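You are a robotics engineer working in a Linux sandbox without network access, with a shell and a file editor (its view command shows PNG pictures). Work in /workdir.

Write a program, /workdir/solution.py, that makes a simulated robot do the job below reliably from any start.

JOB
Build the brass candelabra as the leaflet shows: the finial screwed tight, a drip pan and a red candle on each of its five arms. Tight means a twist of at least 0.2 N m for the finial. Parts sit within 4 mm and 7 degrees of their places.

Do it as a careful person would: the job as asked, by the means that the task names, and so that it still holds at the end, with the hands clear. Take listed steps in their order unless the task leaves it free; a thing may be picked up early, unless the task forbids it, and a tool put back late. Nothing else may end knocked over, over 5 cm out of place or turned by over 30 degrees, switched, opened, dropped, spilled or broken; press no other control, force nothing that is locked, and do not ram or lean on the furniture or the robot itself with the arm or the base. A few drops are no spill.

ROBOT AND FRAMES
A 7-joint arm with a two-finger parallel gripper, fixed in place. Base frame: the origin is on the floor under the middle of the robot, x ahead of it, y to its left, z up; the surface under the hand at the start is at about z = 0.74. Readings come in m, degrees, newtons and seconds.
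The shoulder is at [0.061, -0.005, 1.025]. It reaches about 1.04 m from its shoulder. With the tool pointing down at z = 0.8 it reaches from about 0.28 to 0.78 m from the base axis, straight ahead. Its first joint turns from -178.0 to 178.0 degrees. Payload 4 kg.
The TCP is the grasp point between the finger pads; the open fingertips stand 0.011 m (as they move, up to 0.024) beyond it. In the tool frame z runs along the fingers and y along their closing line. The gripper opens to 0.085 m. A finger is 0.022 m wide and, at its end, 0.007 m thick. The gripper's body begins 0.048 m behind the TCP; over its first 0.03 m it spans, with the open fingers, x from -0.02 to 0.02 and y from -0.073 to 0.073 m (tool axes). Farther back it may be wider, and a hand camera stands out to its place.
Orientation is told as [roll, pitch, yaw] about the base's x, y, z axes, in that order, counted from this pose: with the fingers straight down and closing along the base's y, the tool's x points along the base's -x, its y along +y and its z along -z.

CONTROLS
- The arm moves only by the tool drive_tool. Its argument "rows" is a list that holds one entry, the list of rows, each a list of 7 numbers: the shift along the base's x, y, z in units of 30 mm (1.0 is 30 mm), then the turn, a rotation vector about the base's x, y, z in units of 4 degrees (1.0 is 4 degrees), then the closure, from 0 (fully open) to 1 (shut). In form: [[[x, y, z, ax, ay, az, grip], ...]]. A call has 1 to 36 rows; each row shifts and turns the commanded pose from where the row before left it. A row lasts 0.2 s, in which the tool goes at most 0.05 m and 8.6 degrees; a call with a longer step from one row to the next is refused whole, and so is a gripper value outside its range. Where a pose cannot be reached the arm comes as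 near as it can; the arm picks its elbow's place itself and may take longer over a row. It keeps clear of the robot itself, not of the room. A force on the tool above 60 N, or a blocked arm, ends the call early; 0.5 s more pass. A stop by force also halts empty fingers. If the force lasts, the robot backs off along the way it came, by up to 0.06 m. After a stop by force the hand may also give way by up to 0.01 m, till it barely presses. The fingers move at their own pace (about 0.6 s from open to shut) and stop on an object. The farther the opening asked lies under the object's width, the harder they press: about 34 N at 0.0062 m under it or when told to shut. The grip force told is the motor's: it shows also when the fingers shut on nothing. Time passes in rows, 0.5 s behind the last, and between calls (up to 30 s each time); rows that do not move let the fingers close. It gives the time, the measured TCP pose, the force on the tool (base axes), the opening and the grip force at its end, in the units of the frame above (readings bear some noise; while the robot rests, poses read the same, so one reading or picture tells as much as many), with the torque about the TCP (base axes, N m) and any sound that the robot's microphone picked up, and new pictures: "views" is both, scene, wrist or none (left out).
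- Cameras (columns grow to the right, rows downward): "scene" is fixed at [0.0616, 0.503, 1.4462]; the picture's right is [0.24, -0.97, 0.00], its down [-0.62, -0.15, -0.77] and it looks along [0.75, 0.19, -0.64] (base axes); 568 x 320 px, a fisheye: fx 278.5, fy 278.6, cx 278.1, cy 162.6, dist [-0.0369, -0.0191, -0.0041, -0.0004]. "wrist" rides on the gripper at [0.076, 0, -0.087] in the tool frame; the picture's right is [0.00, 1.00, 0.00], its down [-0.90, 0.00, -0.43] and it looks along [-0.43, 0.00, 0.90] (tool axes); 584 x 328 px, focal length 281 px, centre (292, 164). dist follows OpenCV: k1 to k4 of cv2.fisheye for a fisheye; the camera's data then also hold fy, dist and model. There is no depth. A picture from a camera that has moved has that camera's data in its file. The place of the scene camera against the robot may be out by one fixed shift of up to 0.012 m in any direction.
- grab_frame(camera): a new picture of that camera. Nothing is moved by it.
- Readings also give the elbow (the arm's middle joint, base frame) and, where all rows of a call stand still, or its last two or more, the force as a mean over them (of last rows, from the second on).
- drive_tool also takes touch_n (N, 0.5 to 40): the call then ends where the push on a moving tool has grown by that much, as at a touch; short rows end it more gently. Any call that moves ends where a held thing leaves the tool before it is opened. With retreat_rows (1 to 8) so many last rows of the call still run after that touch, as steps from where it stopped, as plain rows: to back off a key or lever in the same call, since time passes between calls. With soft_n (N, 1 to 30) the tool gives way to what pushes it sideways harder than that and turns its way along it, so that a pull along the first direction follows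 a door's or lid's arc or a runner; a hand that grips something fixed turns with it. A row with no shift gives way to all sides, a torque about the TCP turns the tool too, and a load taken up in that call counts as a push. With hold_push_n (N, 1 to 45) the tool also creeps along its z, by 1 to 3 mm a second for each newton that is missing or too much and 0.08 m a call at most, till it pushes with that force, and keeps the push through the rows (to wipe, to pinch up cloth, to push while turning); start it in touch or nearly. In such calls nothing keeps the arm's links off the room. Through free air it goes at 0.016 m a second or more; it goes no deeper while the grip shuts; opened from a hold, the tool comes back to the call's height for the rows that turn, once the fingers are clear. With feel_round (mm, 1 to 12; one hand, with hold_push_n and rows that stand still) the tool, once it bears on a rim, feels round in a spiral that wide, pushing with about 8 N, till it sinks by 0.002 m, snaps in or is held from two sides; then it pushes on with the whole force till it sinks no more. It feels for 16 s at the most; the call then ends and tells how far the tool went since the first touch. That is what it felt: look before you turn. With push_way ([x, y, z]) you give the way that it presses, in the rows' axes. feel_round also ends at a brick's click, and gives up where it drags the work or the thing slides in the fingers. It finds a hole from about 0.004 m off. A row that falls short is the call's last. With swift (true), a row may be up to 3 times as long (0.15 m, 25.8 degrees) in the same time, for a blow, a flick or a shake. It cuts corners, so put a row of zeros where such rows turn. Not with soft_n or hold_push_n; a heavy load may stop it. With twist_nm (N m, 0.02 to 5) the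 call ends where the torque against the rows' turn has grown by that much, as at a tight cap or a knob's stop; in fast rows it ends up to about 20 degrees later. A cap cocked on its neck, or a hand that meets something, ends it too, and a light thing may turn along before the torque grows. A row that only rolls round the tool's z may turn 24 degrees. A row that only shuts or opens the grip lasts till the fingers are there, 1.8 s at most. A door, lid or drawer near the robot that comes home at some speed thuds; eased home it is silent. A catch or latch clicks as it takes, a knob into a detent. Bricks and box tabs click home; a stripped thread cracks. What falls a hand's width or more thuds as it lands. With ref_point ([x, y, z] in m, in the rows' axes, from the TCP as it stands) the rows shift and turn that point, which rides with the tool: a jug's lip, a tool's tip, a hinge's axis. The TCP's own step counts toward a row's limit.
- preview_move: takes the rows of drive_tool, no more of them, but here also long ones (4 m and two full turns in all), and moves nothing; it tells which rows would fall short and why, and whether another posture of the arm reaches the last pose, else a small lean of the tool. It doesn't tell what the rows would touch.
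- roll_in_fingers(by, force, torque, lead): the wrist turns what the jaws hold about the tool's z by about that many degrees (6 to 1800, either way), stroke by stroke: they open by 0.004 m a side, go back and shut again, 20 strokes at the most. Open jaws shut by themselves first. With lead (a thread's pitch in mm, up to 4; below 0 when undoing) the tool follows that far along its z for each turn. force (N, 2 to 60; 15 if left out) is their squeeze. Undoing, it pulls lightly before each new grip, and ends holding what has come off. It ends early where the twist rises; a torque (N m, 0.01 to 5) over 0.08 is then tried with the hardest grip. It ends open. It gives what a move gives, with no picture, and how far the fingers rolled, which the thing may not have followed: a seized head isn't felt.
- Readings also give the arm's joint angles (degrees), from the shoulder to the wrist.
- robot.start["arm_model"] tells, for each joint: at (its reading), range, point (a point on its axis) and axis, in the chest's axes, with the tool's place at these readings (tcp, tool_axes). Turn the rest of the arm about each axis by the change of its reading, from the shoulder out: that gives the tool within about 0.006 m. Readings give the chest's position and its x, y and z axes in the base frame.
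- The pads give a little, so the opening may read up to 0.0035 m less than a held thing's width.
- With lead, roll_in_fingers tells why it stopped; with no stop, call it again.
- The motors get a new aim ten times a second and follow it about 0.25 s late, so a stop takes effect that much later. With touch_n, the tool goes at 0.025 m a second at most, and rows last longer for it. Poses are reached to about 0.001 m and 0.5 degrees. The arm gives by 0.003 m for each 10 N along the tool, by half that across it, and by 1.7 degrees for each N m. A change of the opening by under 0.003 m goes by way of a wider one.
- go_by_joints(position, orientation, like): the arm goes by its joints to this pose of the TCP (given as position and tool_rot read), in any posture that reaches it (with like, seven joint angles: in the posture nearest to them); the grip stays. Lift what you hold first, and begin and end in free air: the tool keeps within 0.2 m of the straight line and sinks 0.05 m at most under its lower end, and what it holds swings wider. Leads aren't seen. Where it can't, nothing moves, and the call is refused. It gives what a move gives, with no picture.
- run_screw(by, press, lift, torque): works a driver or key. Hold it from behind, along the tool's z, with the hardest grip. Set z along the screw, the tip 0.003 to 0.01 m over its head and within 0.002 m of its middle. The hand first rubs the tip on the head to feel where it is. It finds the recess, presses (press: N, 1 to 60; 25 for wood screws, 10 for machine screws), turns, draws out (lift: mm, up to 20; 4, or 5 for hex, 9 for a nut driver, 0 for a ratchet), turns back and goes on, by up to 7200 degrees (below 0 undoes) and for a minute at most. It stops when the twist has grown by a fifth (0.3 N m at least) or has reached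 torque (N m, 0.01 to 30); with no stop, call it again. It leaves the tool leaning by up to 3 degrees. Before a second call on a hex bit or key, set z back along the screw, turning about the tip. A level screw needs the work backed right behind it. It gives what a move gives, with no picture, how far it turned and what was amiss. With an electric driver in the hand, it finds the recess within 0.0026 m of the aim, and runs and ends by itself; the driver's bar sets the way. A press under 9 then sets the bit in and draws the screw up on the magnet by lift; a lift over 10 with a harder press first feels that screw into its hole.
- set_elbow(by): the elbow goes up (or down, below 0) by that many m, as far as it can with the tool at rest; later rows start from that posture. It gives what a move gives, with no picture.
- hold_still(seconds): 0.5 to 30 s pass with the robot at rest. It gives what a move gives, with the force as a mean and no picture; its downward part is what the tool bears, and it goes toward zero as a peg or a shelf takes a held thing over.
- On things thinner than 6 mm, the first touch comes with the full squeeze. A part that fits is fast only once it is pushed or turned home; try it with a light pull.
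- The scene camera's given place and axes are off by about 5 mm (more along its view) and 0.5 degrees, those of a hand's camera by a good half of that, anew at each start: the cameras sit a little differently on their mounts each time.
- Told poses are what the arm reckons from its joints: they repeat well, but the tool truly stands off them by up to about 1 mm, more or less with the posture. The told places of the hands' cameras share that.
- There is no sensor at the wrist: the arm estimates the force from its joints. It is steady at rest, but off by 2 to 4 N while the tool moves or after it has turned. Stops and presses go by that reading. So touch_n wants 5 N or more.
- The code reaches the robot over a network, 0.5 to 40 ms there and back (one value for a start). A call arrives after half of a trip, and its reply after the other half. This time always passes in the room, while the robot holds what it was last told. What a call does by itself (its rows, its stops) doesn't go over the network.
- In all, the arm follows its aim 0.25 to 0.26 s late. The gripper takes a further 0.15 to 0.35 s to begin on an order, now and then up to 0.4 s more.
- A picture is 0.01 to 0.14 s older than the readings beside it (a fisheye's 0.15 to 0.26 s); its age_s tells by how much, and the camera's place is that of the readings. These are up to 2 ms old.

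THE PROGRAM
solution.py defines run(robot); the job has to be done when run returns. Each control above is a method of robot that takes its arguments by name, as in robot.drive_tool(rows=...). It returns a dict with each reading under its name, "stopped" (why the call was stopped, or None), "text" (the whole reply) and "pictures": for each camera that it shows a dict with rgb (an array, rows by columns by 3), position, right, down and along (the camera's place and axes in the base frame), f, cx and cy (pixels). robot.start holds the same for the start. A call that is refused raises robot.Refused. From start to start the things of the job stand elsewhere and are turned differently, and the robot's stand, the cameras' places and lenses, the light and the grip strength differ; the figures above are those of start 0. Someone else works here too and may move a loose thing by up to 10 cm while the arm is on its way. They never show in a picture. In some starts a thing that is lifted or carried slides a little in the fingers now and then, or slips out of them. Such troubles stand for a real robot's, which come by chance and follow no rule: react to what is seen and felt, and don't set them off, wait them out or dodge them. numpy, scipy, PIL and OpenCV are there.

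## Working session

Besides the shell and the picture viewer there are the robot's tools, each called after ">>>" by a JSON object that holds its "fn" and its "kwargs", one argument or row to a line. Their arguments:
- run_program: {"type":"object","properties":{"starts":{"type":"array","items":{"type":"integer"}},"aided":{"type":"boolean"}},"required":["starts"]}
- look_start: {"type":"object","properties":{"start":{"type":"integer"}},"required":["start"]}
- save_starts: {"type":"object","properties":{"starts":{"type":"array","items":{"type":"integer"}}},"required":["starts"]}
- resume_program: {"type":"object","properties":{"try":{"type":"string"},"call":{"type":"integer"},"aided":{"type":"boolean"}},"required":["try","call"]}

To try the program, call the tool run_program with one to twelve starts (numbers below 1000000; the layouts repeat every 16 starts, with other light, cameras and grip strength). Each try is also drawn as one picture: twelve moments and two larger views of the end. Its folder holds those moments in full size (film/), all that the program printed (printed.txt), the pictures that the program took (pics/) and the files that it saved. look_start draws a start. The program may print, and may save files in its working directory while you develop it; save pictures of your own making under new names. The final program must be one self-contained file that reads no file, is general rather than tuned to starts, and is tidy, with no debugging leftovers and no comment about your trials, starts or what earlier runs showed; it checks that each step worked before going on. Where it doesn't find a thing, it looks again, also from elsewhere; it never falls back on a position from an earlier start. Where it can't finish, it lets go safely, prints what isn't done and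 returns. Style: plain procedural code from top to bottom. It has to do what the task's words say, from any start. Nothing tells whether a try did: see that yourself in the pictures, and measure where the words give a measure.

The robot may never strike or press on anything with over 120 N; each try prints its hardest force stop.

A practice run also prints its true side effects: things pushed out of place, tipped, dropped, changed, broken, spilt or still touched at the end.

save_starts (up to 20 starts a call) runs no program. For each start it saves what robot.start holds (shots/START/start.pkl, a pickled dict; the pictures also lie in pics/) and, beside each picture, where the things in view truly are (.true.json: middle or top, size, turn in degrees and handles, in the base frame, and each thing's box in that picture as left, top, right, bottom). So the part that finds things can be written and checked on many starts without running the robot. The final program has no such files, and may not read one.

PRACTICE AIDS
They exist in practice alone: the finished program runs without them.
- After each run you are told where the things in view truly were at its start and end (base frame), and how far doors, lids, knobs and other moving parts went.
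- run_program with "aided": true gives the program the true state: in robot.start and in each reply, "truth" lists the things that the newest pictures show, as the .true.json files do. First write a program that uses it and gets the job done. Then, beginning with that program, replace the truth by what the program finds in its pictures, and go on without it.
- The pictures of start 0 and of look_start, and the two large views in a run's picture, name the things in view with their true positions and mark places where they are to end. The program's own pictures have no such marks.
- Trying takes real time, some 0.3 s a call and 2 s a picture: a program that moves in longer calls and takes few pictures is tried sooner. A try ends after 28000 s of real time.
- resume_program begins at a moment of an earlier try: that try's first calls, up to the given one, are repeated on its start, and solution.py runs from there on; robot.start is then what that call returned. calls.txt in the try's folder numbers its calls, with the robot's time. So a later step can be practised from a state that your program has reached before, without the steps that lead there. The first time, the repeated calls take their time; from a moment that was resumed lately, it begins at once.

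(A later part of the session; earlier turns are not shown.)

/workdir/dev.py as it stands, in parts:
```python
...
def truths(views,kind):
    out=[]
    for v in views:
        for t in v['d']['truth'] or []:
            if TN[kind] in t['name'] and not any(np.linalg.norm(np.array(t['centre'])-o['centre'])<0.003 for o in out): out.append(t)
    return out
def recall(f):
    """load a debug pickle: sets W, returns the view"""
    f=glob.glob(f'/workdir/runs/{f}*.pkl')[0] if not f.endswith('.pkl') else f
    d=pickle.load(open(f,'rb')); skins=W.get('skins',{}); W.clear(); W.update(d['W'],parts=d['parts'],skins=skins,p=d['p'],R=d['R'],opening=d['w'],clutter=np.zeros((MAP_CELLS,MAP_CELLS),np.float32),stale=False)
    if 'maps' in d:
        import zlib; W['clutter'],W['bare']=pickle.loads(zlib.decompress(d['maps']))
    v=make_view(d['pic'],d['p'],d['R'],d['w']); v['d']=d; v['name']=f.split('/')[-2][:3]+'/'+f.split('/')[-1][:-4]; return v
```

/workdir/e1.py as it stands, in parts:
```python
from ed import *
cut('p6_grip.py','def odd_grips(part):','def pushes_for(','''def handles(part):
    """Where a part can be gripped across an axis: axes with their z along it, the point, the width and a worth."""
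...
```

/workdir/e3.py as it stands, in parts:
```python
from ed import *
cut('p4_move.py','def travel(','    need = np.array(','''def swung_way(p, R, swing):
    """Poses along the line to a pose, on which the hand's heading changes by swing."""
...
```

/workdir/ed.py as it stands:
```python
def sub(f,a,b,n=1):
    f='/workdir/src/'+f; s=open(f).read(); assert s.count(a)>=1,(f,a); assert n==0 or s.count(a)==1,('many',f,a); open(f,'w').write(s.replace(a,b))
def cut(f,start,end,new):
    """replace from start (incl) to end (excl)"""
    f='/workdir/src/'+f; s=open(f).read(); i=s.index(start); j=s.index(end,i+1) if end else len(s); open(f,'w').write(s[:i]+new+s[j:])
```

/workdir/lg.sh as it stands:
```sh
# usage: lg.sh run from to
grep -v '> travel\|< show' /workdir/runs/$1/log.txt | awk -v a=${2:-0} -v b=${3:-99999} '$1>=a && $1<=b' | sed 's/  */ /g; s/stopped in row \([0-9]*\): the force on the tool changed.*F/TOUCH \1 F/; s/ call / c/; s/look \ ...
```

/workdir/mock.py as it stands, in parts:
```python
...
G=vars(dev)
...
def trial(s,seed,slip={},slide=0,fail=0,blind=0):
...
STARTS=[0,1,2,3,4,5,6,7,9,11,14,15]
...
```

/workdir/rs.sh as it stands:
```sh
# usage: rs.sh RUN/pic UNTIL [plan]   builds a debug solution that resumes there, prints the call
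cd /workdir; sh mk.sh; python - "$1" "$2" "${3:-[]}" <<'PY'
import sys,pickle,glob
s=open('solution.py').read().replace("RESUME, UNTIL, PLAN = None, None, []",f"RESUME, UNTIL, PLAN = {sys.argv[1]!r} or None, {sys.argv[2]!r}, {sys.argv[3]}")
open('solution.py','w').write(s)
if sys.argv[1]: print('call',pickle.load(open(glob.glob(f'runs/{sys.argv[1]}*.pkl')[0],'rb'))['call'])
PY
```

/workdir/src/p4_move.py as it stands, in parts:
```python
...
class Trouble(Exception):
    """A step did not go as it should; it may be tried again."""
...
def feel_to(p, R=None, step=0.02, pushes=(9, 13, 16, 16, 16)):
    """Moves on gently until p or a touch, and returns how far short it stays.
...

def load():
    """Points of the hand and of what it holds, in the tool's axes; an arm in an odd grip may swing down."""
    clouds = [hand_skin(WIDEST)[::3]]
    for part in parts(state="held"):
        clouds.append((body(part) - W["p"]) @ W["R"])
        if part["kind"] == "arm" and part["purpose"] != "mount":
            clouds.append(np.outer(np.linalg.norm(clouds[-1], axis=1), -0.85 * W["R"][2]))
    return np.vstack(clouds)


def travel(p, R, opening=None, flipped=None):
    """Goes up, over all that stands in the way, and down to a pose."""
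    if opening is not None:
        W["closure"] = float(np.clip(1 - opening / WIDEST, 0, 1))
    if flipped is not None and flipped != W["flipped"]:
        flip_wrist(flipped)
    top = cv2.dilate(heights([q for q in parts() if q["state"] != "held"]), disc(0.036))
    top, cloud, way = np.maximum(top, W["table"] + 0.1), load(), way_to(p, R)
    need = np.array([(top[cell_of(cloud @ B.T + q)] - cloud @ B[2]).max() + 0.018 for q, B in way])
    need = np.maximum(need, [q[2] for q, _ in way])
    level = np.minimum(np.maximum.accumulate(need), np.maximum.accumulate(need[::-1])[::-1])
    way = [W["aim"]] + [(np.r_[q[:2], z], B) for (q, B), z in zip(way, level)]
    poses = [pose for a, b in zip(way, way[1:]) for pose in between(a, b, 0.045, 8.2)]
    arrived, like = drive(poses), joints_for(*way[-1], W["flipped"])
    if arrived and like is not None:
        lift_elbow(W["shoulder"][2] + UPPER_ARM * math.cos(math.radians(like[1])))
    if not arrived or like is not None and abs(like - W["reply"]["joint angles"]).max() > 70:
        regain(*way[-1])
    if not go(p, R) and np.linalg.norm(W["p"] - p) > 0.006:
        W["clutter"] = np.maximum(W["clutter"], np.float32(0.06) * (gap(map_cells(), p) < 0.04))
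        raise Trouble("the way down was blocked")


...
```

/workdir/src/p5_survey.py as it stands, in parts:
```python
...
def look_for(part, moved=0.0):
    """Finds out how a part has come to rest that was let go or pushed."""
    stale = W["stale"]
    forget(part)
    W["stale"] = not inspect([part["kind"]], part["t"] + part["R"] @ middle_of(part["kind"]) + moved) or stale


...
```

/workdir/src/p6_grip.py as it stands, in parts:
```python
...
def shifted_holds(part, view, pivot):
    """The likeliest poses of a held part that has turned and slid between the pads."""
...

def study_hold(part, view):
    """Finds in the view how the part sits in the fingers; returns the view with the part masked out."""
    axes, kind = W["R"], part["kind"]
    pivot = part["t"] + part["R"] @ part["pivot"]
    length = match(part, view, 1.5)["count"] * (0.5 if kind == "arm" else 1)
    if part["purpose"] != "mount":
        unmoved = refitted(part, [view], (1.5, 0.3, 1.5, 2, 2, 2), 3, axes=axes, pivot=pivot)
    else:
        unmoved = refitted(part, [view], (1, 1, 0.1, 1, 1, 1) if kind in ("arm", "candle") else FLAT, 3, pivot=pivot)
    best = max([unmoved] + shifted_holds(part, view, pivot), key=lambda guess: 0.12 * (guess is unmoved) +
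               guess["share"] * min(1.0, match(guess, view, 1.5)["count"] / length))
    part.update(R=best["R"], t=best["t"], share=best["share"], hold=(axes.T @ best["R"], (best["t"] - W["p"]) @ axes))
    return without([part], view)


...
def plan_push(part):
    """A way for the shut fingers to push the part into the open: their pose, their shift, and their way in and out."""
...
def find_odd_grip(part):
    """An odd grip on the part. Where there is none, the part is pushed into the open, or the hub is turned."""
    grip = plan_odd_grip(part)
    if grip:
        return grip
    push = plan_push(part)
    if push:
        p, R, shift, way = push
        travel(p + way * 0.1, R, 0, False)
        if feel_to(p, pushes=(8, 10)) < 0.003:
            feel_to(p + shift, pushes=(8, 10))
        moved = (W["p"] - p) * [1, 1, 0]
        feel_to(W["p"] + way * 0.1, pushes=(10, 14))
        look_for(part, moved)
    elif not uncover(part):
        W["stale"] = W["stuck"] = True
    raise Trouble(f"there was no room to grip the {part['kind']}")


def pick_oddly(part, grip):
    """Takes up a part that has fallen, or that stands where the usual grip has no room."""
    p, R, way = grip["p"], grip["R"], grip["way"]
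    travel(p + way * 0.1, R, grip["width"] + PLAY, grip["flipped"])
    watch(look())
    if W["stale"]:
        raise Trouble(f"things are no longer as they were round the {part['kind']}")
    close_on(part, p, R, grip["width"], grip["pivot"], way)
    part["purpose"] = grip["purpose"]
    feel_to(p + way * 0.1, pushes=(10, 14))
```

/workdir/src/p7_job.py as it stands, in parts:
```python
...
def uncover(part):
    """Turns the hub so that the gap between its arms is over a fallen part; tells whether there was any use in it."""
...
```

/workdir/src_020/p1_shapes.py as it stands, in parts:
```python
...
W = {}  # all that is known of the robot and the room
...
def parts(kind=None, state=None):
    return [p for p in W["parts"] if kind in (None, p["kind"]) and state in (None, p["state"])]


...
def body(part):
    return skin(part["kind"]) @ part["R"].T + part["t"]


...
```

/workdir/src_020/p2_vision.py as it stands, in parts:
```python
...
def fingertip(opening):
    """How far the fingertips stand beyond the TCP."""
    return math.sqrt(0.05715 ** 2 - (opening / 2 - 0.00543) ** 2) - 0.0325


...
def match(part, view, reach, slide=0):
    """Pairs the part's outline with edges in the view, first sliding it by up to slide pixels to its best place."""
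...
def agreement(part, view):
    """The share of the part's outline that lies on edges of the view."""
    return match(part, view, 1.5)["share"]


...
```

```bash
cd /workdir && python - <<'E'
from ed import *
sub('p6_grip.py','def study_hold(part, view):','''def between_pads(part):
    x, _, z = ((body(part) - W["p"]) @ W["R"]).T
    return ((abs(x) < 0.011) & (z < fingertip(W["opening"]))).any()


def study_hold(part, view):''')
sub('p6_grip.py','''    best = max([unmoved] + shifted_holds(part, view, pivot), key=lambda guess: 0.12 * (guess is unmoved) +
               guess["share"] * min(1.0, match(guess, view, 1.5)["count"] / length))''','''    best = max([unmoved] + shifted_holds(part, view, pivot), key=lambda guess: 0.12 * (guess is unmoved) +
               0.15 * between_pads(guess) + guess["share"] * min(1.0, match(guess, view, 1.5)["count"] / length))''')
E
cat > t26.py <<'E'
from dev import *
import dev
CENTRE = dict(foot=(0,0,.097), thick=(0,0,.0275), hub=(0,0,.011), cover=(0,0,.0055), slim=(0,0,.0225), finial=(0,0,.021), pan=(0,0,.0053), candle=(0,0,.055), arm=(.0575,0,-.006))
k=int(sys.argv[1]); n=0
for f in sorted(glob.glob('/workdir/runs/01[57]_start*/*_show.pkl')+glob.glob('/workdir/runs/020_start*/*_show.pkl'))[k::2]:
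    v=recall(f); H=parts(state='held')
    if not H or 'purpose' not in H[0]: continue
    part=H[0]; old=dict(part); n+=1
    if 'plug_in_show' not in f and n%3: 
        if agreement(part,v)>0.45: continue
    study_hold(part,v); c=part['t']+part['R']@CENTRE[part['kind']]
    e=min([np.linalg.norm(c-t['centre']) for t in truths([v],part['kind'])] or [9]); mv=np.linalg.norm(body(part)-body(old),axis=1).max()
    if mv>0.006 or not between_pads(part) or 0.004<e<0.03: print(f[14:],part['kind'],f"moved {mv*1000:.0f} err {e*1000:.0f} share {part['share']:.2f}",between_pads(part),flush=True)
print(n)
E
(timeout 550 python t26.py 0 > /tmp/a.txt 2>&1 &  timeout 550 python t26.py 1 > /tmp/b.txt 2>&1; wait); sort /tmp/a.txt /tmp/b.txt | cut -c1-120
```

```text
017_start16/025_plug_in_show.pkl arm moved 6 err 2 share 0.86 True
017_start19/038_plug_in_show.pkl arm moved 56 err 2 share 0.71 True
017_start24/017_plug_in_show.pkl arm moved 88 err 213 share 0.77 True
017_start24/018_plug_in_show.pkl arm moved 142 err 215 share 0.68 True
017_start24/019_plug_in_show.pkl arm moved 31 err 218 share 0.71 True
017_start26/037_stack_show.pkl cover moved 7 err 1 share 0.92 True
017_start28/039_put_down_show.pkl arm moved 3 err 7 share 0.40 True
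017_start28/128_onto_cup_show.pkl candle moved 5 err 5 share 0.86 True
017_start30/053_plug_in_show.pkl arm moved 11 err 2 share 0.85 True
017_start30/056_plug_in_show.pkl arm moved 8 err 1 share 0.77 True
017_start31/029_plug_in_show.pkl arm moved 10 err 1 share 0.86 True
020_start13/075_put_down_show.pkl arm moved 18 err 10 share 0.50 True
020_start2/015_put_down_show.pkl finial moved 7 err 9000 share 0.73 True
020_start2/034_plug_in_show.pkl arm moved 0 err 7 share 0.80 False
020_start2/035_plug_in_show.pkl arm moved 1 err 7 share 0.84 False
020_start2/072_put_down_show.pkl arm moved 2 err 4 share 0.51 True
020_start3/082_put_down_show.pkl arm moved 21 err 11 share 0.61 True
020_start4/057_plug_in_show.pkl arm moved 7 err 2 share 0.86 True
020_start5/069_put_down_show.pkl arm moved 12 err 4 share 0.46 True
020_start7/019_plug_in_show.pkl arm moved 82 err 232 share 0.73 True
196
196
```

```bash
cd /workdir && python lint.py | tail -1; cat t22.py; (timeout 500 python t22.py 0 3 "slip=dict(arm=.3),slide=.1" > /tmp/a.txt 2>&1 & timeout 500 python t22.py 3 6 "slip=dict(arm=.3),slide=.1" > /tmp/b.txt 2>&1; wait); tail -n 12 /tmp/a.txt /tmp/b.txt | cut -c1-200
```

```text
long [] 2212
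import mock,sys
from mock import *
import dev
cnt=[0,0]
old=G['winds_up']
def wu(way):
    r=old(way); cnt[0]+=1
    if cnt[0]%2: cnt[1]=r
    elif cnt[1]: M['log'].append(f'WIND alt_bad={r} {M["stack"][-3:]}')
    return r
G['winds_up']=wu
for seed in range(int(sys.argv[1]),int(sys.argv[2])):
    L=trial(STARTS[seed%12],seed,**eval('dict('+sys.argv[3]+')')); sys.stdout.write(f'== {seed}: '+' | '.join(L)[-900:]+'\n'); sys.stdout.flush()
==> /tmp/a.txt <==
Traceback (most recent call last):
  File "/workdir/t22.py", line 5, in <module>
    old=G['winds_up']
        ~^^^^^^^^^^^^
KeyError: 'winds_up'

==> /tmp/b.txt <==
Traceback (most recent call last):
  File "/workdir/t22.py", line 5, in <module>
    old=G['winds_up']
        ~^^^^^^^^^^^^
KeyError: 'winds_up'
```

```bash
cd /workdir && cat > t22.py <<'E'
import mock,sys
from mock import *
for seed in range(int(sys.argv[1]),int(sys.argv[2])):
    L=trial(STARTS[seed%12],seed,**eval('dict('+sys.argv[3]+')')); sys.stdout.write(f'== {seed}: '+' | '.join(L)[-700:]+'\n'); sys.stdout.flush()
E
(timeout 550 python t22.py 0 4 "slip=dict(arm=.3),slide=.1" > /tmp/a.txt 2>&1 & timeout 550 python t22.py 4 8 "slip=dict(arm=.3),slide=.1" > /tmp/b.txt 2>&1; wait); tail -n 12 /tmp/a.txt /tmp/b.txt | cut -c1-720
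```

```text
==> /tmp/a.txt <==
    try: return old(*a,**k)
                ~~~^^^^^^^^
  File "prog", line 919, in travel
TypeError: load() missing 1 required positional argument: 'f'
 | sim 0 cpu 0 unreach 0 [] awkward 0 []
== 3:                                         ~^^^^^^^^^^^^
  File "/workdir/mock.py", line 100, in tr
    try: return old(*a,**k)
                ~~~^^^^^^^^
  File "prog", line 919, in travel
TypeError: load() missing 1 required positional argument: 'f'
 | sim 0 cpu 0 unreach 0 [] awkward 0 []

==> /tmp/b.txt <==
    try: return old(*a,**k)
                ~~~^^^^^^^^
  File "prog", line 919, in travel
TypeError: load() missing 1 required positional argument: 'f'
 | sim 0 cpu 0 unreach 0 [] awkward 0 []
== 7:                                         ~^^^^^^^^^^^^
  File "/workdir/mock.py", line 100, in tr
    try: return old(*a,**k)
                ~~~^^^^^^^^
  File "prog", line 919, in travel
TypeError: load() missing 1 required positional argument: 'f'
 | sim 0 cpu 0 unreach 0 [] awkward 0 []
```

```bash
cd /workdir && python - <<'E'
from ed import *
sub('p4_move.py','def load():','def carried():'); sub('p4_move.py','0.1), load(), way_to','0.1), carried(), way_to')
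E
(timeout 550 python t22.py 0 4 "slip=dict(arm=.3),slide=.1" > /tmp/a.txt 2>&1 & timeout 550 python t22.py 4 8 "slip=dict(arm=.3),slide=.1" > /tmp/b.txt 2>&1; wait); tail -n 12 /tmp/a.txt /tmp/b.txt | cut -c1-720
```

```text
==> /tmp/a.txt <==
== 0: slide hub -10 | put pan tilt 0 at [0.11 0.49 0.74] lean 20 flip False | drop arm tilt 97 at [0.33 0.81 0.76] | >> Setback: the arm slipped out of the fingers. | pick_oddly | put arm tilt 81 at [0.05 0.52 0.75] lean 19 flip False | slide arm -13 | level_arm | turn_hub | pick_oddly | plug_in_by_cup | slide arm 33 | turn_hub | >> The candelabra is built. | sim 420 cpu 20 unreach 0 [] awkward 0 []
== 1:  drop arm tilt 97 at [0.47 0.27 0.76] | >> Setback: the arm slipped out of the fingers. | pick_oddly | put arm tilt 80 at [0.01 0.53 0.76] lean 10 flip False | turn_hub | pick_oddly | plug_in_by_cup | slide arm 34 | pushed arm [0.03 0.01 0.  ] | >> Setback: there was no room to grip the arm. | >> Setback: there was no room to grip the arm. | >> Setback: there was no room to grip the arm. | >> Setback: there was no room to grip the arm. | >> Setback: there was no room to grip the arm. | >> Not done: arms (4 of 5 on), hub cover (0 of 1 on), slim baluster (0 of 1 on), finial (0 of 1 on), drip pans (0 of 5 on), candles (0 of 5 on), tightening the finial | sim 582 cpu 75 unreach 0 [] awkward 0 []
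== 2: | pick_oddly | drop arm tilt 97 at [0.03 0.59 0.76] | >> Setback: the arm slipped out of the fingers. | pick_oddly | put arm tilt 99 at [0.01 0.56 0.76] lean 15 flip False | pick_oddly | put arm tilt 80 at [0.01 0.56 0.76] lean 10 flip False | turn_hub | pick_oddly | plug_in_by_cup | drop arm tilt 97 at [-0.04  0.64  0.76] | >> Setback: the arm slipped out of the fingers. | pick_oddly | drop arm tilt 97 at [0.07 0.53 0.76] | >> Setback: the arm slipped out of the fingers. | pick_oddly | put arm tilt 87 at [0.05 0.52 0.76] lean 15 flip False | turn_hub | pick_oddly | plug_in_by_cup | turn_hub | slide pan -18 | pick_oddly | >> The candelabra is built. | sim 905 cpu 80 unreach 0 [] awkward 0 []
== 3: slide thick 15 | put finial tilt 0 at [0.11 0.49 0.74] lean 0 flip False | drop arm tilt 97 at [0.14 0.84 0.76] | >> Setback: the arm slipped out of the fingers. | pick_oddly | put arm tilt 77 at [0.07 0.5  0.76] lean 5 flip False | turn_hub | pick_oddly | plug_in_by_cup | turn_hub | slide pan -12 | >> The candelabra is built. | sim 410 cpu 21 unreach 0 [] awkward 0 []

==> /tmp/b.txt <==
== 4: | turn_hub | pick_oddly | plug_in_by_cup | pick_oddly | put arm tilt 77 at [0.09 0.45 0.76] lean 5 flip False | turn_hub | pick_oddly | plug_in_by_cup | pushed arm [0.03 0.01 0.  ] | >> Setback: there was no room to grip the arm. | pushed arm [ 0.03 -0.01  0.  ] | >> Setback: there was no room to grip the arm. | pushed arm [0.03 0.01 0.  ] | >> Setback: there was no room to grip the arm. | >> Setback: there was no room to grip the arm. | >> Setback: there was no room to grip the arm. | >> Not done: arms (4 of 5 on), hub cover (0 of 1 on), slim baluster (0 of 1 on), finial (0 of 1 on), drip pans (0 of 5 on), candles (0 of 5 on), tightening the finial | sim 409 cpu 55 unreach 0 [] awkward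 0 []
== 5: .28 0.86 0.76] | >> Setback: the arm slipped out of the fingers. | pick_oddly | drop arm tilt 97 at [0.28 0.88 0.76] | >> Setback: the arm slipped out of the fingers. | pick_oddly | put arm tilt 78 at [0.01 0.55 0.77] lean 35 flip False | turn_hub | pick_oddly | plug_in_by_cup | drop arm tilt 97 at [-0.07  0.64  0.76] | >> Setback: the arm slipped out of the fingers. | pick_oddly | drop arm tilt 97 at [0.14 0.56 0.76] | >> Setback: the arm slipped out of the fingers. | pick_oddly | put arm tilt 80 at [0.05 0.54 0.76] lean 10 flip False | turn_hub | pick_oddly | plug_in_by_cup | turn_hub | slide pan -11 | slide candle -7 | >> The candelabra is built. | sim 540 cpu 36 unreach 0 [] awkward 0 []
== 6: put finial tilt 0 at [0.07 0.53 0.74] lean 0 flip False | put slim tilt 0 at [0.03 0.61 0.74] lean 20 flip False | put pan tilt 0 at [0.39 0.33 0.74] lean 25 flip False | slide arm -10 | level_arm | slide arm -44 | level_arm | >> The candelabra is built. | sim 342 cpu 16 unreach 0 [] awkward 0 []
== 7: out of the fingers. | pick_oddly | drop arm tilt 97 at [0.18 0.94 0.76] | >> Setback: the arm slipped out of the fingers. | pick_oddly | drop arm tilt 97 at [0.34 0.89 0.76] | >> Setback: the arm slipped out of the fingers. | pushed arm [0.04 0.03 0.  ] | >> Setback: there was no room to grip the arm. | pushed arm [ 0.04 -0.03  0.  ] | >> Setback: there was no room to grip the arm. | pushed arm [-0.03 -0.04  0.  ] | >> Setback: there was no room to grip the arm. | pick_oddly | put arm tilt 80 at [-0.01  0.71  0.75] lean 23 flip False | turn_hub | pick_oddly | plug_in_by_cup | turn_hub | slide candle -18 | slide candle 4 | >> The candelabra is built. | sim 529 cpu 40 unreach 0 [] awkward 0 []
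```

```bash
cd /workdir && cat > t27.py <<'E'
import mock,sys
from mock import *
import dev
seed=int(sys.argv[1])
L=trial(STARTS[seed%12],seed,**eval('dict('+sys.argv[2]+')')); sys.stdout.write(' | '.join(L)[:900]+'\n')
W=G['W']; top=G['heights'](G['parts']())-W['table']
im=cv2.applyColorMap(np.uint8(np.clip(top,-0.02,0.14)/0.16*255+32),cv2.COLORMAP_TURBO)
for p in G['parts'](state='fallen'):
    im[G['cell_of'](G['body'](p))]=255; sys.stdout.write(f"{p['t']} {len(G['odd_grips'](p))}\n")
cv2.imwrite(f'v/m{seed}.png',im[::-1,::-1][60:480])
E
(python t27.py 1 "slip=dict(arm=.3),slide=.1" & python t27.py 4 "slip=dict(arm=.3),slide=.1"; wait) | cut -c1-600; python -c "
import cv2,numpy as np; cv2.imwrite('v/t.png',np.hstack([cv2.imread('v/m1.png'),cv2.imread('v/m4.png')]))"
```

```text
put finial tilt 0 at [0.15 0.45 0.74] lean 0 flip False | drop arm tilt 97 at [0.17 0.5  0.76] | >> Setback: the arm slipped out of the fingers. | pick_oddly | put arm tilt 99 at [0.11 0.63 0.77] lean 19 flip False | drop arm tilt 97 at [0.29 0.91 0.76] | >> Setback: the arm slipped out of the fingers. | drop arm tilt 97 at [0.04 0.7  0.76] | >> Setback: the arm slipped out of the fingers. | pick_oddly | drop arm tilt 97 at [0.1  0.61 0.76] | >> Setback: the arm slipped out of the fingers. | turn_hub | pick_oddly | plug_in_by_cup | pick_oddly | put arm tilt 77 at [0.09 0.45 0.76] lean 5 flip F
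[0.36 0.92 0.76] 0
slide finial -11 | put finial tilt 0 at [0.13 0.47 0.74] lean 11 flip False | put slim tilt 0 at [0.09 0.55 0.74] lean 20 flip False | drop arm tilt 97 at [0.25 0.94 0.76] | >> Setback: the arm slipped out of the fingers. | drop arm tilt 97 at [0.28 0.65 0.76] | >> Setback: the arm slipped out of the fingers. | drop arm tilt 97 at [0.02 0.55 0.76] | >> Setback: the arm slipped out of the fingers. | pick_oddly | drop arm tilt 97 at [0.26 0.6  0.76] | >> Setback: the arm slipped out of the fingers. | pick_oddly | put arm tilt 80 at [-0.01  0.56  0.76] lean 10 flip False | turn_hub | pick_oddly |
[0.28 0.95 0.76] 0
```

View /workdir/v/t.png

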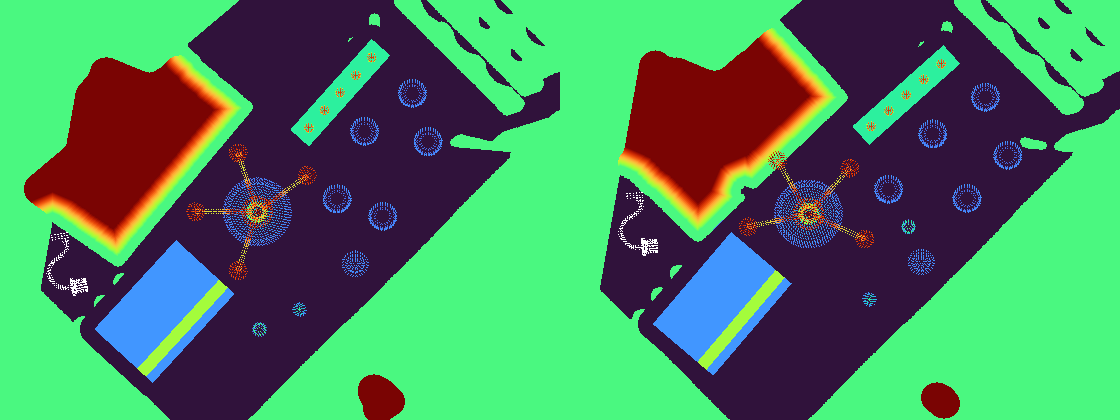

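```bash
cd /workdir && python - <<'E'
from ed import *
cut('p6_grip.py','''    push = plan_push(part)
    if push:''','def pick_oddly','''    push = plan_push(part)
    if push is None:
        if not uncover(part):
            W["stale"] = W["stuck"] = True
        raise Trouble(f"there was no room to grip the {part['kind']}")
    p, R, shift, way = push
    travel(p + way * 0.1, R, 0, False)
    if feel_to(p, pushes=(8, 10)) < 0.003:
        feel_to(p + shift, pushes=(8, 10))
    moved = (W["p"] - p) * [1, 1, 0]
    feel_to(W["p"] + way * 0.1, pushes=(10, 14))
    look_for(part, moved)
    raise Trouble(f"the {part['kind']} had to be pushed into the open")


''')
E
python lint.py | tail -1; sh rs.sh "" cover
```

```text
long [] 2213
2347 solution.py
```

>>> {"fn": "run_program", "kwargs": {
  "starts": [1,3,4,8,14,2],
  "aided": true
}}

```text
start 1: the program ran to its end; ended at 1121 s after 558 calls; force stops 0; side effects: none; picture: runs/021_start1/film.png
truly, at the start (base frame, m): candelabra foot middle [0.325, 0.555, 0.837], turned -36.0 degrees; thick baluster middle [0.205, 0.505, 0.767], turned -56.0 degrees; five socket hub middle [0.141, 0.447, 0.751], turned -17.0 degrees; hub cover middle [0.221, 0.359, 0.745], turned -77.0 degrees; slim baluster middle [0.283, 0.435, 0.762], turned -72.0 degrees; candelabra arm middle [0.063, 0.811, 0.791], turned 47.0 degrees; drip pan middle [0.351, 0.395, 0.745], turned -30.0 degrees; dinner candle middle [0.493, 0.451, 0.803], turned -42.0 degrees; candelabra arm middle [0.097, 0.779, 0.791], turned 47.0 degrees; drip pan middle [0.485, 0.34, 0.745], turned -34.0 degrees; dinner candle middle [0.528, 0.42, 0.803], turned -42.0 degrees; candelabra arm middle [0.132, 0.747, 0.791], turned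 47.0 degrees; drip pan middle [0.561, 0.245, 0.745], turned -51.0 degrees; dinner candle middle [0.563, 0.389, 0.803], turned -42.0 degrees; candelabra arm middle [0.167, 0.716, 0.791], turned 47.0 degrees; drip pan middle [0.316, 0.304, 0.745], turned -65.0 degrees
truly, at the end (base frame, m): candelabra foot middle [0.325, 0.555, 0.837], turned -36.0 degrees; thick baluster middle [0.325, 0.555, 0.803], turned -5.0 degrees; five socket hub middle [0.325, 0.554, 0.842], turned -43.0 degrees; hub cover middle [0.325, 0.555, 0.871], turned -39.0 degrees; slim baluster middle [0.09, 0.55, 0.762], turned 145.0 degrees; candelabra arm middle [0.393, 0.592, 0.845], turned 29.0 degrees; drip pan middle [0.351, 0.395, 0.745], turned -30.0 degrees; dinner candle middle [0.493, 0.451, 0.803], turned -42.0 degrees; candelabra arm middle [0.292, 0.484, 0.845], turned -115.0 degrees; drip pan middle [0.485, 0.34, 0.745], turned -34.0 degrees; dinner candle middle [0.528, 0.42, 0.803], turned -42.0 degrees; candelabra arm middle [0.382, 0.501, 0.845], turned -43.0 degrees; drip pan middle [0.561, 0.245, 0.745], turned -51.0 degrees; dinner candle middle [0.563, 0.389, 0.803], turned -42.0 degrees; candelabra arm middle [0.248, 0.564, 0.845], turned 173.0 degrees; drip pan middle [0.316, 0.304, 0.745], turned -65.0 degrees
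Setback: the arm slipped out of the fingers.
Setback: the arm slipped out of the fingers.
Not done: slim baluster (0 of 1 on), finial (0 of 1 on), drip pans (0 of 5 on), candles (0 of 5 on), tightening the finial
mounted 9 tight False time 1121.0

start 3: the program ran to its end; ended at 2364 s after 1056 calls; force stops 0; side effects: cb arm on the floor; cb arm is still touched; picture: runs/021_start3/film.png
truly, at the start (base frame, m): candelabra foot middle [0.327, 0.544, 0.837], turned -53.0 degrees; thick baluster middle [0.193, 0.575, 0.767], turned -47.0 degrees; five socket hub middle [0.127, 0.451, 0.751], turned -84.0 degrees; hub cover middle [0.227, 0.392, 0.745], turned -63.0 degrees; slim baluster middle [0.35, 0.365, 0.762], turned -27.0 degrees; candelabra arm middle [0.043, 0.793, 0.791], turned 44.0 degrees; drip pan middle [0.429, 0.376, 0.745], turned -48.0 degrees; dinner candle middle [0.487, 0.46, 0.803], turned -41.0 degrees; candelabra arm middle [0.076, 0.759, 0.791], turned 44.0 degrees; drip pan middle [0.49, 0.31, 0.745], turned -45.0 degrees; dinner candle middle [0.522, 0.429, 0.803], turned -41.0 degrees; candelabra arm middle [0.109, 0.726, 0.791], turned 44.0 degrees; drip pan middle [0.564, 0.24, 0.745], turned -32.0 degrees; dinner candle middle [0.558, 0.399, 0.803], turned -41.0 degrees; candelabra arm middle [0.142, 0.692, 0.791], turned 44.0 degrees; drip pan middle [0.36, 0.279, 0.745], turned -60.0 degrees
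truly, at the end (base frame, m): candelabra foot middle [0.327, 0.543, 0.837], turned -53.0 degrees; five socket hub middle [0.327, 0.544, 0.842], turned -34.0 degrees; hub cover middle [0.227, 0.392, 0.745], turned -63.0 degrees; slim baluster middle [0.35, 0.365, 0.762], turned -27.0 degrees; candelabra arm middle [0.25, 0.542, 0.846], turned -178.0 degrees; drip pan middle [0.429, 0.376, 0.745], turned -48.0 degrees; dinner candle middle [0.487, 0.46, 0.803], turned -41.0 degrees; candelabra arm middle [0.391, 0.5, 0.846], turned -34.0 degrees; drip pan middle [0.49, 0.31, 0.745], turned -45.0 degrees; dinner candle middle [0.522, 0.429, 0.803], turned -41.0 degrees; drip pan middle [0.564, 0.24, 0.745], turned -32.0 degrees; dinner candle middle [0.558, 0.399, 0.803], turned -41.0 degrees; candelabra arm middle [0.305, 0.47, 0.845], turned -106.0 degrees; drip pan middle [0.36, 0.279, 0.745], turned -60.0 degrees; dinner candle middle [0.593, 0.368, 0.803], turned -41.0 degrees; candelabra arm middle [0.389, 0.591, 0.845], turned 37.0 degrees
Setback: the arm slipped out of the fingers.
Setback: the arm slipped out of the fingers.
Setback: things are no longer as they were round the arm.
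Setback: the arm is not in its place.
Setback: no arm is to be seen.
Setback: no arm is to be seen.
Setback: no arm is to be seen.
Setback: no arm is to be seen.
Setback: no arm is to be seen.
Not done: arms (4 of 5 on), hub cover (0 of 1 on), slim baluster (0 of 1 on), finial (0 of 1 on), drip pans (0 of 5 on), candles (0 of 5 on), tightening the finial
mounted 7 tight False time 2364.3

start 4: the program ran to its end; ended at 1731 s after 833 calls; force stops 0; side effects: none; picture: runs/021_start4/film.png
truly, at the start (base frame, m): candelabra foot middle [0.321, 0.572, 0.837], turned -57.0 degrees; thick baluster middle [0.207, 0.508, 0.767], turned -47.0 degrees; five socket hub middle [0.152, 0.459, 0.751], turned -53.0 degrees; hub cover middle [0.225, 0.347, 0.745], turned -12.0 degrees; slim baluster middle [0.296, 0.372, 0.762], turned -40.0 degrees; candelabra arm middle [0.076, 0.812, 0.791], turned 50.0 degrees; drip pan middle [0.371, 0.412, 0.745], turned -47.0 degrees; dinner candle middle [0.497, 0.447, 0.803], turned -48.0 degrees; candelabra arm middle [0.112, 0.782, 0.791], turned 50.0 degrees; drip pan middle [0.481, 0.324, 0.745], turned -23.0 degrees; dinner candle middle [0.528, 0.411, 0.803], turned -48.0 degrees; candelabra arm middle [0.148, 0.751, 0.791], turned 50.0 degrees; drip pan middle [0.555, 0.219, 0.745], turned -38.0 degrees; dinner candle middle [0.559, 0.376, 0.803], turned -48.0 degrees; candelabra arm middle [0.183, 0.721, 0.791], turned 50.0 degrees; drip pan middle [0.352, 0.256, 0.745], turned -66.0 degrees
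truly, at the end (base frame, m): candelabra foot middle [0.357, 0.535, 0.837], turned -58.0 degrees; five socket hub middle [0.357, 0.535, 0.842], turned -76.0 degrees; hub cover middle [0.357, 0.535, 0.871], turned -141.0 degrees; slim baluster middle [0.296, 0.372, 0.762], turned -40.0 degrees; candelabra arm middle [0.298, 0.585, 0.845], turned 140.0 degrees; drip pan middle [0.13, 0.55, 0.745], turned 170.0 degrees; dinner candle middle [0.497, 0.447, 0.803], turned -48.0 degrees; candelabra arm middle [0.386, 0.607, 0.845], turned 68.0 degrees; drip pan middle [0.481, 0.324, 0.745], turned -23.0 degrees; dinner candle middle [0.528, 0.411, 0.803], turned -48.0 degrees; candelabra arm middle [0.376, 0.46, 0.845], turned -76.0 degrees; drip pan middle [0.555, 0.219, 0.745], turned -38.0 degrees; dinner candle middle [0.559, 0.376, 0.803], turned -48.0 degrees; candelabra arm middle [0.291, 0.494, 0.845], turned -148.0 degrees; drip pan middle [0.352, 0.256, 0.745], turned -66.0 degrees; dinner candle middle [0.591, 0.341, 0.803], turned -48.0 degrees
Setback: the arm slipped out of the fingers.
Setback: the arm slipped out of the fingers.
Setback: the fingers did not get hold of the arm.
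Setback: the fingers did not get hold of the arm.
Setback: a fallen arm does not go into its socket.
Not done: slim baluster (0 of 1 on), finial (0 of 1 on), drip pans (0 of 5 on), candles (0 of 5 on), tightening the finial
mounted 9 tight False time 1731.2

start 8: the program ran to its end; ended at 1414 s after 684 calls; force stops 0; side effects: none; picture: runs/021_start8/film.png
truly, at the start (base frame, m): candelabra foot middle [0.326, 0.534, 0.837], turned -43.0 degrees; thick baluster middle [0.116, 0.539, 0.767], turned -63.0 degrees; five socket hub middle [0.207, 0.48, 0.751], turned -45.0 degrees; hub cover middle [0.154, 0.405, 0.745], turned -25.0 degrees; slim baluster middle [0.23, 0.377, 0.762], turned -37.0 degrees; candelabra arm middle [0.105, 0.798, 0.791], turned 43.0 degrees; drip pan middle [0.366, 0.374, 0.745], turned -53.0 degrees; dinner candle middle [0.534, 0.463, 0.803], turned -51.0 degrees; candelabra arm middle [0.137, 0.764, 0.791], turned 43.0 degrees; drip pan middle [0.472, 0.333, 0.745], turned -53.0 degrees; dinner candle middle [0.564, 0.426, 0.803], turned -51.0 degrees; candelabra arm middle [0.169, 0.729, 0.791], turned 43.0 degrees; drip pan middle [0.601, 0.247, 0.745], turned -69.0 degrees; dinner candle middle [0.593, 0.39, 0.803], turned -51.0 degrees; candelabra arm middle [0.201, 0.695, 0.791], turned 43.0 degrees; drip pan middle [0.333, 0.266, 0.745], turned -47.0 degrees
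truly, at the end (base frame, m): candelabra foot middle [0.326, 0.534, 0.837], turned -43.0 degrees; thick baluster middle [0.326, 0.534, 0.803], turned -156.0 degrees; five socket hub middle [0.326, 0.534, 0.842], turned 29.0 degrees; hub cover middle [0.326, 0.535, 0.871], turned 24.0 degrees; slim baluster middle [0.23, 0.377, 0.762], turned -37.0 degrees; candelabra arm middle [0.311, 0.61, 0.845], turned 101.0 degrees; drip pan middle [0.366, 0.374, 0.745], turned -53.0 degrees; dinner candle middle [0.534, 0.463, 0.803], turned -51.0 degrees; candelabra arm middle [0.383, 0.481, 0.845], turned -43.0 degrees; drip pan middle [0.472, 0.333, 0.745], turned -53.0 degrees; dinner candle middle [0.564, 0.426, 0.803], turned -51.0 degrees; candelabra arm middle [0.394, 0.572, 0.845], turned 29.0 degrees; drip pan middle [0.601, 0.247, 0.745], turned -69.0 degrees; dinner candle middle [0.593, 0.39, 0.803], turned -51.0 degrees; candelabra arm middle [0.293, 0.464, 0.845], turned -115.0 degrees; drip pan middle [0.333, 0.266, 0.745], turned -47.0 degrees
Setback: the hub slipped out of the fingers.
Setback: the arm slipped out of the fingers.
Setback: the arm slipped out of the fingers.
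Setback: the cover slipped out of the fingers.
Not done: slim baluster (0 of 1 on), finial (0 of 1 on), drip pans (0 of 5 on), candles (0 of 5 on), tightening the finial
mounted 9 tight False time 1413.5

start 14: the program ran to its end; ended at 1163 s after 543 calls; force stops 0; side effects: none; picture: runs/021_start14/film.png
truly, at the start (base frame, m): candelabra foot middle [0.297, 0.563, 0.837], turned -46.0 degrees; thick baluster middle [0.155, 0.545, 0.767], turned -44.0 degrees; five socket hub middle [0.148, 0.448, 0.751], turned -41.0 degrees; hub cover middle [0.211, 0.373, 0.745], turned -15.0 degrees; slim baluster middle [0.338, 0.454, 0.762], turned -21.0 degrees; candelabra arm middle [-0.018, 0.739, 0.791], turned 43.0 degrees; drip pan middle [0.373, 0.397, 0.745], turned -51.0 degrees; dinner candle middle [0.5, 0.416, 0.803], turned -37.0 degrees; candelabra arm middle [0.014, 0.705, 0.791], turned 43.0 degrees; drip pan middle [0.479, 0.329, 0.745], turned -47.0 degrees; dinner candle middle [0.538, 0.388, 0.803], turned -37.0 degrees; candelabra arm middle [0.046, 0.671, 0.791], turned 43.0 degrees; drip pan middle [0.533, 0.267, 0.745], turned -34.0 degrees; dinner candle middle [0.575, 0.36, 0.803], turned -37.0 degrees; candelabra arm middle [0.078, 0.637, 0.791], turned 43.0 degrees; drip pan middle [0.31, 0.328, 0.745], turned -46.0 degrees
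truly, at the end (base frame, m): candelabra foot middle [0.297, 0.563, 0.837], turned -46.0 degrees; thick baluster middle [0.297, 0.562, 0.803], turned -134.0 degrees; five socket hub middle [0.298, 0.562, 0.842], turned -85.0 degrees; hub cover middle [0.298, 0.563, 0.871], turned -126.0 degrees; slim baluster middle [0.529, 0.17, 0.762], turned -60.0 degrees; candelabra arm middle [0.373, 0.544, 0.845], turned -13.0 degrees; drip pan middle [0.373, 0.397, 0.745], turned -51.0 degrees; dinner candle middle [0.5, 0.416, 0.803], turned -37.0 degrees; candelabra arm middle [0.226, 0.532, 0.845], turned -157.0 degrees; drip pan middle [0.479, 0.329, 0.745], turned -47.0 degrees; dinner candle middle [0.538, 0.388, 0.803], turned -37.0 degrees; candelabra arm middle [0.304, 0.485, 0.845], turned -85.0 degrees; drip pan middle [0.533, 0.267, 0.745], turned -34.0 degrees; dinner candle middle [0.575, 0.36, 0.803], turned -37.0 degrees; candelabra arm middle [0.338, 0.628, 0.845], turned 59.0 degrees; drip pan middle [0.31, 0.328, 0.745], turned -46.0 degrees
Setback: the arm slipped out of the fingers.
Setback: the arm slipped out of the fingers.
Not done: slim baluster (0 of 1 on), finial (0 of 1 on), drip pans (0 of 5 on), candles (0 of 5 on), tightening the finial
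mounted 9 tight False time 1163.0

start 2: the program ran to its end; ended at 1323 s after 625 calls; force stops 0; side effects: none; picture: runs/021_start2/film.png
truly, at the start (base frame, m): candelabra foot middle [0.343, 0.552, 0.837], turned -40.0 degrees; thick baluster middle [0.189, 0.527, 0.767], turned -12.0 degrees; five socket hub middle [0.112, 0.46, 0.751], turned -45.0 degrees; hub cover middle [0.252, 0.369, 0.745], turned -30.0 degrees; slim baluster middle [0.247, 0.461, 0.762], turned -75.0 degrees; candelabra arm middle [0.048, 0.808, 0.791], turned 45.0 degrees; drip pan middle [0.419, 0.383, 0.745], turned -37.0 degrees; dinner candle middle [0.487, 0.461, 0.803], turned -45.0 degrees; candelabra arm middle [0.081, 0.775, 0.791], turned 45.0 degrees; drip pan middle [0.497, 0.343, 0.745], turned -53.0 degrees; dinner candle middle [0.52, 0.428, 0.803], turned -45.0 degrees; candelabra arm middle [0.114, 0.742, 0.791], turned 45.0 degrees; drip pan middle [0.563, 0.266, 0.745], turned -21.0 degrees; dinner candle middle [0.554, 0.395, 0.803], turned -45.0 degrees; candelabra arm middle [0.148, 0.708, 0.791], turned 45.0 degrees; drip pan middle [0.341, 0.234, 0.745], turned -73.0 degrees
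truly, at the end (base frame, m): candelabra foot middle [0.343, 0.552, 0.837], turned -40.0 degrees; thick baluster middle [0.343, 0.552, 0.803], turned 95.0 degrees; five socket hub middle [0.343, 0.552, 0.842], turned -111.0 degrees; hub cover middle [0.343, 0.553, 0.871], turned -64.0 degrees; slim baluster middle [0.247, 0.461, 0.762], turned -75.0 degrees; candelabra arm middle [0.322, 0.627, 0.845], turned 105.0 degrees; drip pan middle [0.419, 0.383, 0.745], turned -37.0 degrees; dinner candle middle [0.487, 0.461, 0.803], turned -45.0 degrees; candelabra arm middle [0.407, 0.595, 0.845], turned 33.0 degrees; drip pan middle [0.497, 0.343, 0.745], turned -53.0 degrees; dinner candle middle [0.52, 0.428, 0.803], turned -45.0 degrees; candelabra arm middle [0.315, 0.48, 0.845], turned -111.0 degrees; drip pan middle [0.563, 0.266, 0.745], turned -21.0 degrees; dinner candle middle [0.554, 0.395, 0.803], turned -45.0 degrees; candelabra arm middle [0.265, 0.556, 0.845], turned 177.0 degrees; drip pan middle [0.341, 0.234, 0.745], turned -73.0 degrees
Setback: the thick slipped out of the fingers.
Setback: the arm slipped out of the fingers.
Setback: the arm slipped out of the fingers.
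Not done: slim baluster (0 of 1 on), finial (0 of 1 on), drip pans (0 of 5 on), candles (0 of 5 on), tightening the finial
mounted 9 tight False time 1322.9
```

```bash
cd /workdir; grep -n "is not in its place" runs/021_start3/log.txt | head -2; sh lg.sh 021_start3 640 1330 190 | grep -v "survey c\|elbow\|settle\|by_joints\|find_rod\|find_hub\|look_round\|confirm\|clear_sweep\|enter\|pick_arm\|study_cand\|pic[0-9]* c" | cut -c1-165 | head -80
```

```text
552:1338.5    !! verify the arm is not in its place w 0.0852 shut 0.0268
 672.9 < feel_to miss [ 0.2 -0. -0.5] F [0.2, -0.7, -0.1]
 674.4 < close_on w 0.0268 miss [ 0. -0.2 -0.6] F [-0.4, -0.1, 1.3]
 678.9 < feel_to miss [ 0.6 -0.2 0.5] F [0.0, 0.4, -1.9]
 678.9 > put_down arm
 678.9 < free_place [[ 30. 570. 740.4],h195/l180,False]
 685.1 < study_hold 0.76 err [ 4.6 5.9 22.4] tilt 81.0/168 yaw -75.4/-146.0 hold [ -23.4 -103.4 19.9] w 0.0268 sag -131
 690.7 < feel_to miss [ 0.1 -0.1 0.6] F [-0.8, -0.8, -0.5]
 693.5 > inspect [arm] [ 51.9 548.1 760.7]
 722.6 < find_tumbled arm merit 0.75 err [-0.3 -0.7 -0.2] tilt 168.4/168 yaw -145.7/-146.0
 722.6 < find_tumbled arm merit 0.77 err [ 6.2 7.1 -19.2] tilt 75.9/168 yaw -76.6/-146.0
 722.6 < inspect True arm fallen [ 9.5 643.4 748.8] err [ 6.2 7.1 -19.2] tilt 75.9/168 yaw -76.6/-146.0
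 722.6 < plan_odd_grip p [263.3 702.8 771. ] R h5/l23 pivot [103.7 0. 23. ] width 0.0266 purpose put down worth 4.944 flipped False way [ 0. 0. 1000.]
 722.6 > fetch_fallen_arm arm
 722.6 < plan_odd_grip p [263.3 702.8 771. ] R h5/l23 pivot [103.7 0. 23. ] width 0.0266 purpose put down worth 4.944 flipped False way [ 0. 0. 1000.]
 722.6 > pick_oddly arm view
 748.9 GONE [('arm', array([0.2, 0.8, 0.7]))]
 748.9 !! pick_oddly things are no longer as they were round the arm w 0.0416 shut 0.0268
 748.9 > survey
 803.2 > inspect [arm] [-29.9 551.3 762.9]
 840.2 > regain [ 18.6 490. 874. ] h129/l48
 855.1 < find_tumbled arm merit 0.73 err [ 0.1 -0.7 -0.5] tilt 168.2/168 yaw -145.7/-146.0
 855.1 < find_tumbled arm merit 0.71 err [ 6.4 7.1 -19.5] tilt 75.5/168 yaw -76.6/-146.0
 855.1 < inspect True arm fallen [ 56.6 609.3 752.9] err [ 0.1 -0.7 -0.5] tilt 168.2/168 yaw -145.7/-146.0
 855.1 > inspect [arm] [ 44.7 545.6 760.9]
 855.1 JOINT WAY
 906.3 < find_tumbled arm merit 0.77 err [ 6.1 7.1 -19.6] tilt 75.5/168 yaw -76.6/-146.0
 906.3 < find_tumbled arm merit -0.07 err [13.1 10.9 -4.7] tilt 161.8/168 yaw 109.2/-146.0
 906.3 < inspect True arm fallen [ 9.4 643.3 748.5] err [ 6.1 7.1 -19.6] tilt 75.5/168 yaw -76.6/-146.0
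 906.3 < survey fix [-0.3 1.6 3.8] [ 0.2 -1.9 1. ] table 0.7404 missing [] fallen [arm,arm]
 906.3 < plan_odd_grip p [ 0.5 571. 815. ] R h214/l47 pivot [ 65.9 0. -38.8] width 0.0095 purpose put down worth 3.78 flipped False way [ 0. 0. 1000.]
 906.3 > pick_oddly arm view
 932.5 < feel_to miss [ 0. 0.1 -0. ] F [-1.2, -1.9, 0.9]
 934.2 < close_on w 0.0084 miss [ 0. 0. -0.] F [-0.9, -1.9, 1.5]
 938.8 < feel_to miss [-0.2 0. 0.5] F [1.5, -0.6, -2.1]
 938.8 > put_down arm
 938.8 < free_place [[150. 410. 740.4],h-75/l180,False]
 947.2 < study_hold 0.41 err [ 0.5 -0.5 0.6] tilt 136.5/136 yaw 122.8/122.0 hold [-2.7 2.2 91. ] w 0.0084 sag -108
 955.3 < feel_to miss [-0.4 0.6 2. ] F [-1.5, 1.0, 4.2]
 959.3 # 444 heard: thud, thud F [2.0, -1.8, -0.4] w 0.0236
 959.3 > inspect [arm] [142.2 440.7 781.7]
 990.6 < inspect False 
 990.6 > survey
1046.5 > inspect [arm] [ 45.4 545.6 761.3]
1086.4 < find_tumbled arm merit 0.80 err [-233.9 59. -93.3] tilt 75.9/4 yaw -76.6/-168.0
1086.4 < find_tumbled arm merit 0.02 err [-259.2 60.4 -71.6] tilt 58.3/4 yaw 66.2/-168.0
1086.4 < inspect True arm fallen [ 9.4 643.2 748.7] err [-233.9 59. -93.3] tilt 75.9/4 yaw -76.6/-168.0
1086.4 > inspect [arm] [359.4 727.4 762.6]
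1086.4 JOINT WAY
1134.1 < find_tumbled arm merit -0.07 err [ -4.3 230.3 -43.7] tilt 138.7/5 yaw -170.0/-24.0
1134.1 < inspect False 
1134.1 > inspect [arm] [476. 631.3 793.3]
1134.1 JOINT WAY
1169.1 < find_tumbled arm merit 0.00 err [ 95.6 85.8 -19.6] tilt 154.9/5 yaw 127.6/-24.0
1169.1 < find_tumbled arm merit -0.05 err [-35.6 270.3 -67.8] tilt 43.1/5 yaw -88.9/-24.0
1169.1 < inspect False 
1169.1 > inspect [arm] [ 1. 752. 798.9]
1169.1 JOINT WAY
1209.3 > regain [ 55.9 670. 887.3] h124/l60
1224.4 < find_tumbled arm merit 0.00 err [-172.7 82.4 -54.8] tilt 40.2/4 yaw 35.7/-168.0
1224.4 < inspect False 
1224.4 < survey fix [-0.3 1.6 3.8] [ 0.2 -1.9 1. ] table 0.7404 missing ['arm'] fallen [arm]
1224.4 > fetch_fallen_arm arm
1224.4 < plan_odd_grip p [ 59. 549.3 776.9] R h15/l16 pivot [103.7 0. 23. ] width 0.0266 purpose put down worth 14.4 flipped False way [ 0. 0. 1000.]
1224.4 < plan_socket [36,False]
1224.4 > turn_hub -11.57
1224.4 JOINT WAY
1240.1 < find_cup 0.89 cup [204.8 514.5 880.2] err [ 0. -0.2 0.2] tilt 4.3/4 yaw -167.8/-168.0
1243.5 < feel_to miss [ 0. -0.6 -0.4] F [2.3, 0.3, 2.6]
1265.0 > pick_oddly arm view
1273.6 < feel_to miss [ 0.8 -0.3 0.1] F [1.5, 3.0, -0.5]
1275.4 < close_on w 0.0268 miss [ 0.8 -0.3 0.5] F [1.5, 2.5, -0.4]
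1279.9 < feel_to miss [ 0.1 -0.6 0.1] F [-0.9, -0.2, -1.4]
1279.9 > plug_in_by_cup arm
1288.6 < study_hold 0.62 err [17. 67.7 65.9] tilt 3.3/5 yaw 37.4/-34.0 hold [ -16.7 -103.3 34.2] w 0.0268 sag -163
1295.2 < see_peg depth -12.3 share 0.61 err [-4.6 89.6 37.4] tilt 3.2/5 yaw 37.4/-34.0
1298.3 < see_peg depth -2.5 share 0.59 err [-3.9 89.8 27. ] tilt 2.6/5 yaw 37.4/-34.0
1304.7 < see_peg depth 6.4 share 0.60 err [-4.2 89.7 18.9] tilt 2.6/5 yaw 38.2/-34.0
1306.3 < feel_to miss [ 0.4 -0.3 -0.2] F [-0.3, 1.7, -0.9]
1309.6 < sits False arm [0.27] err [-3.1 89.3 2.8] tilt 2.1/2 yaw 37.7/-34.0
1309.6 JOINT WAY
```

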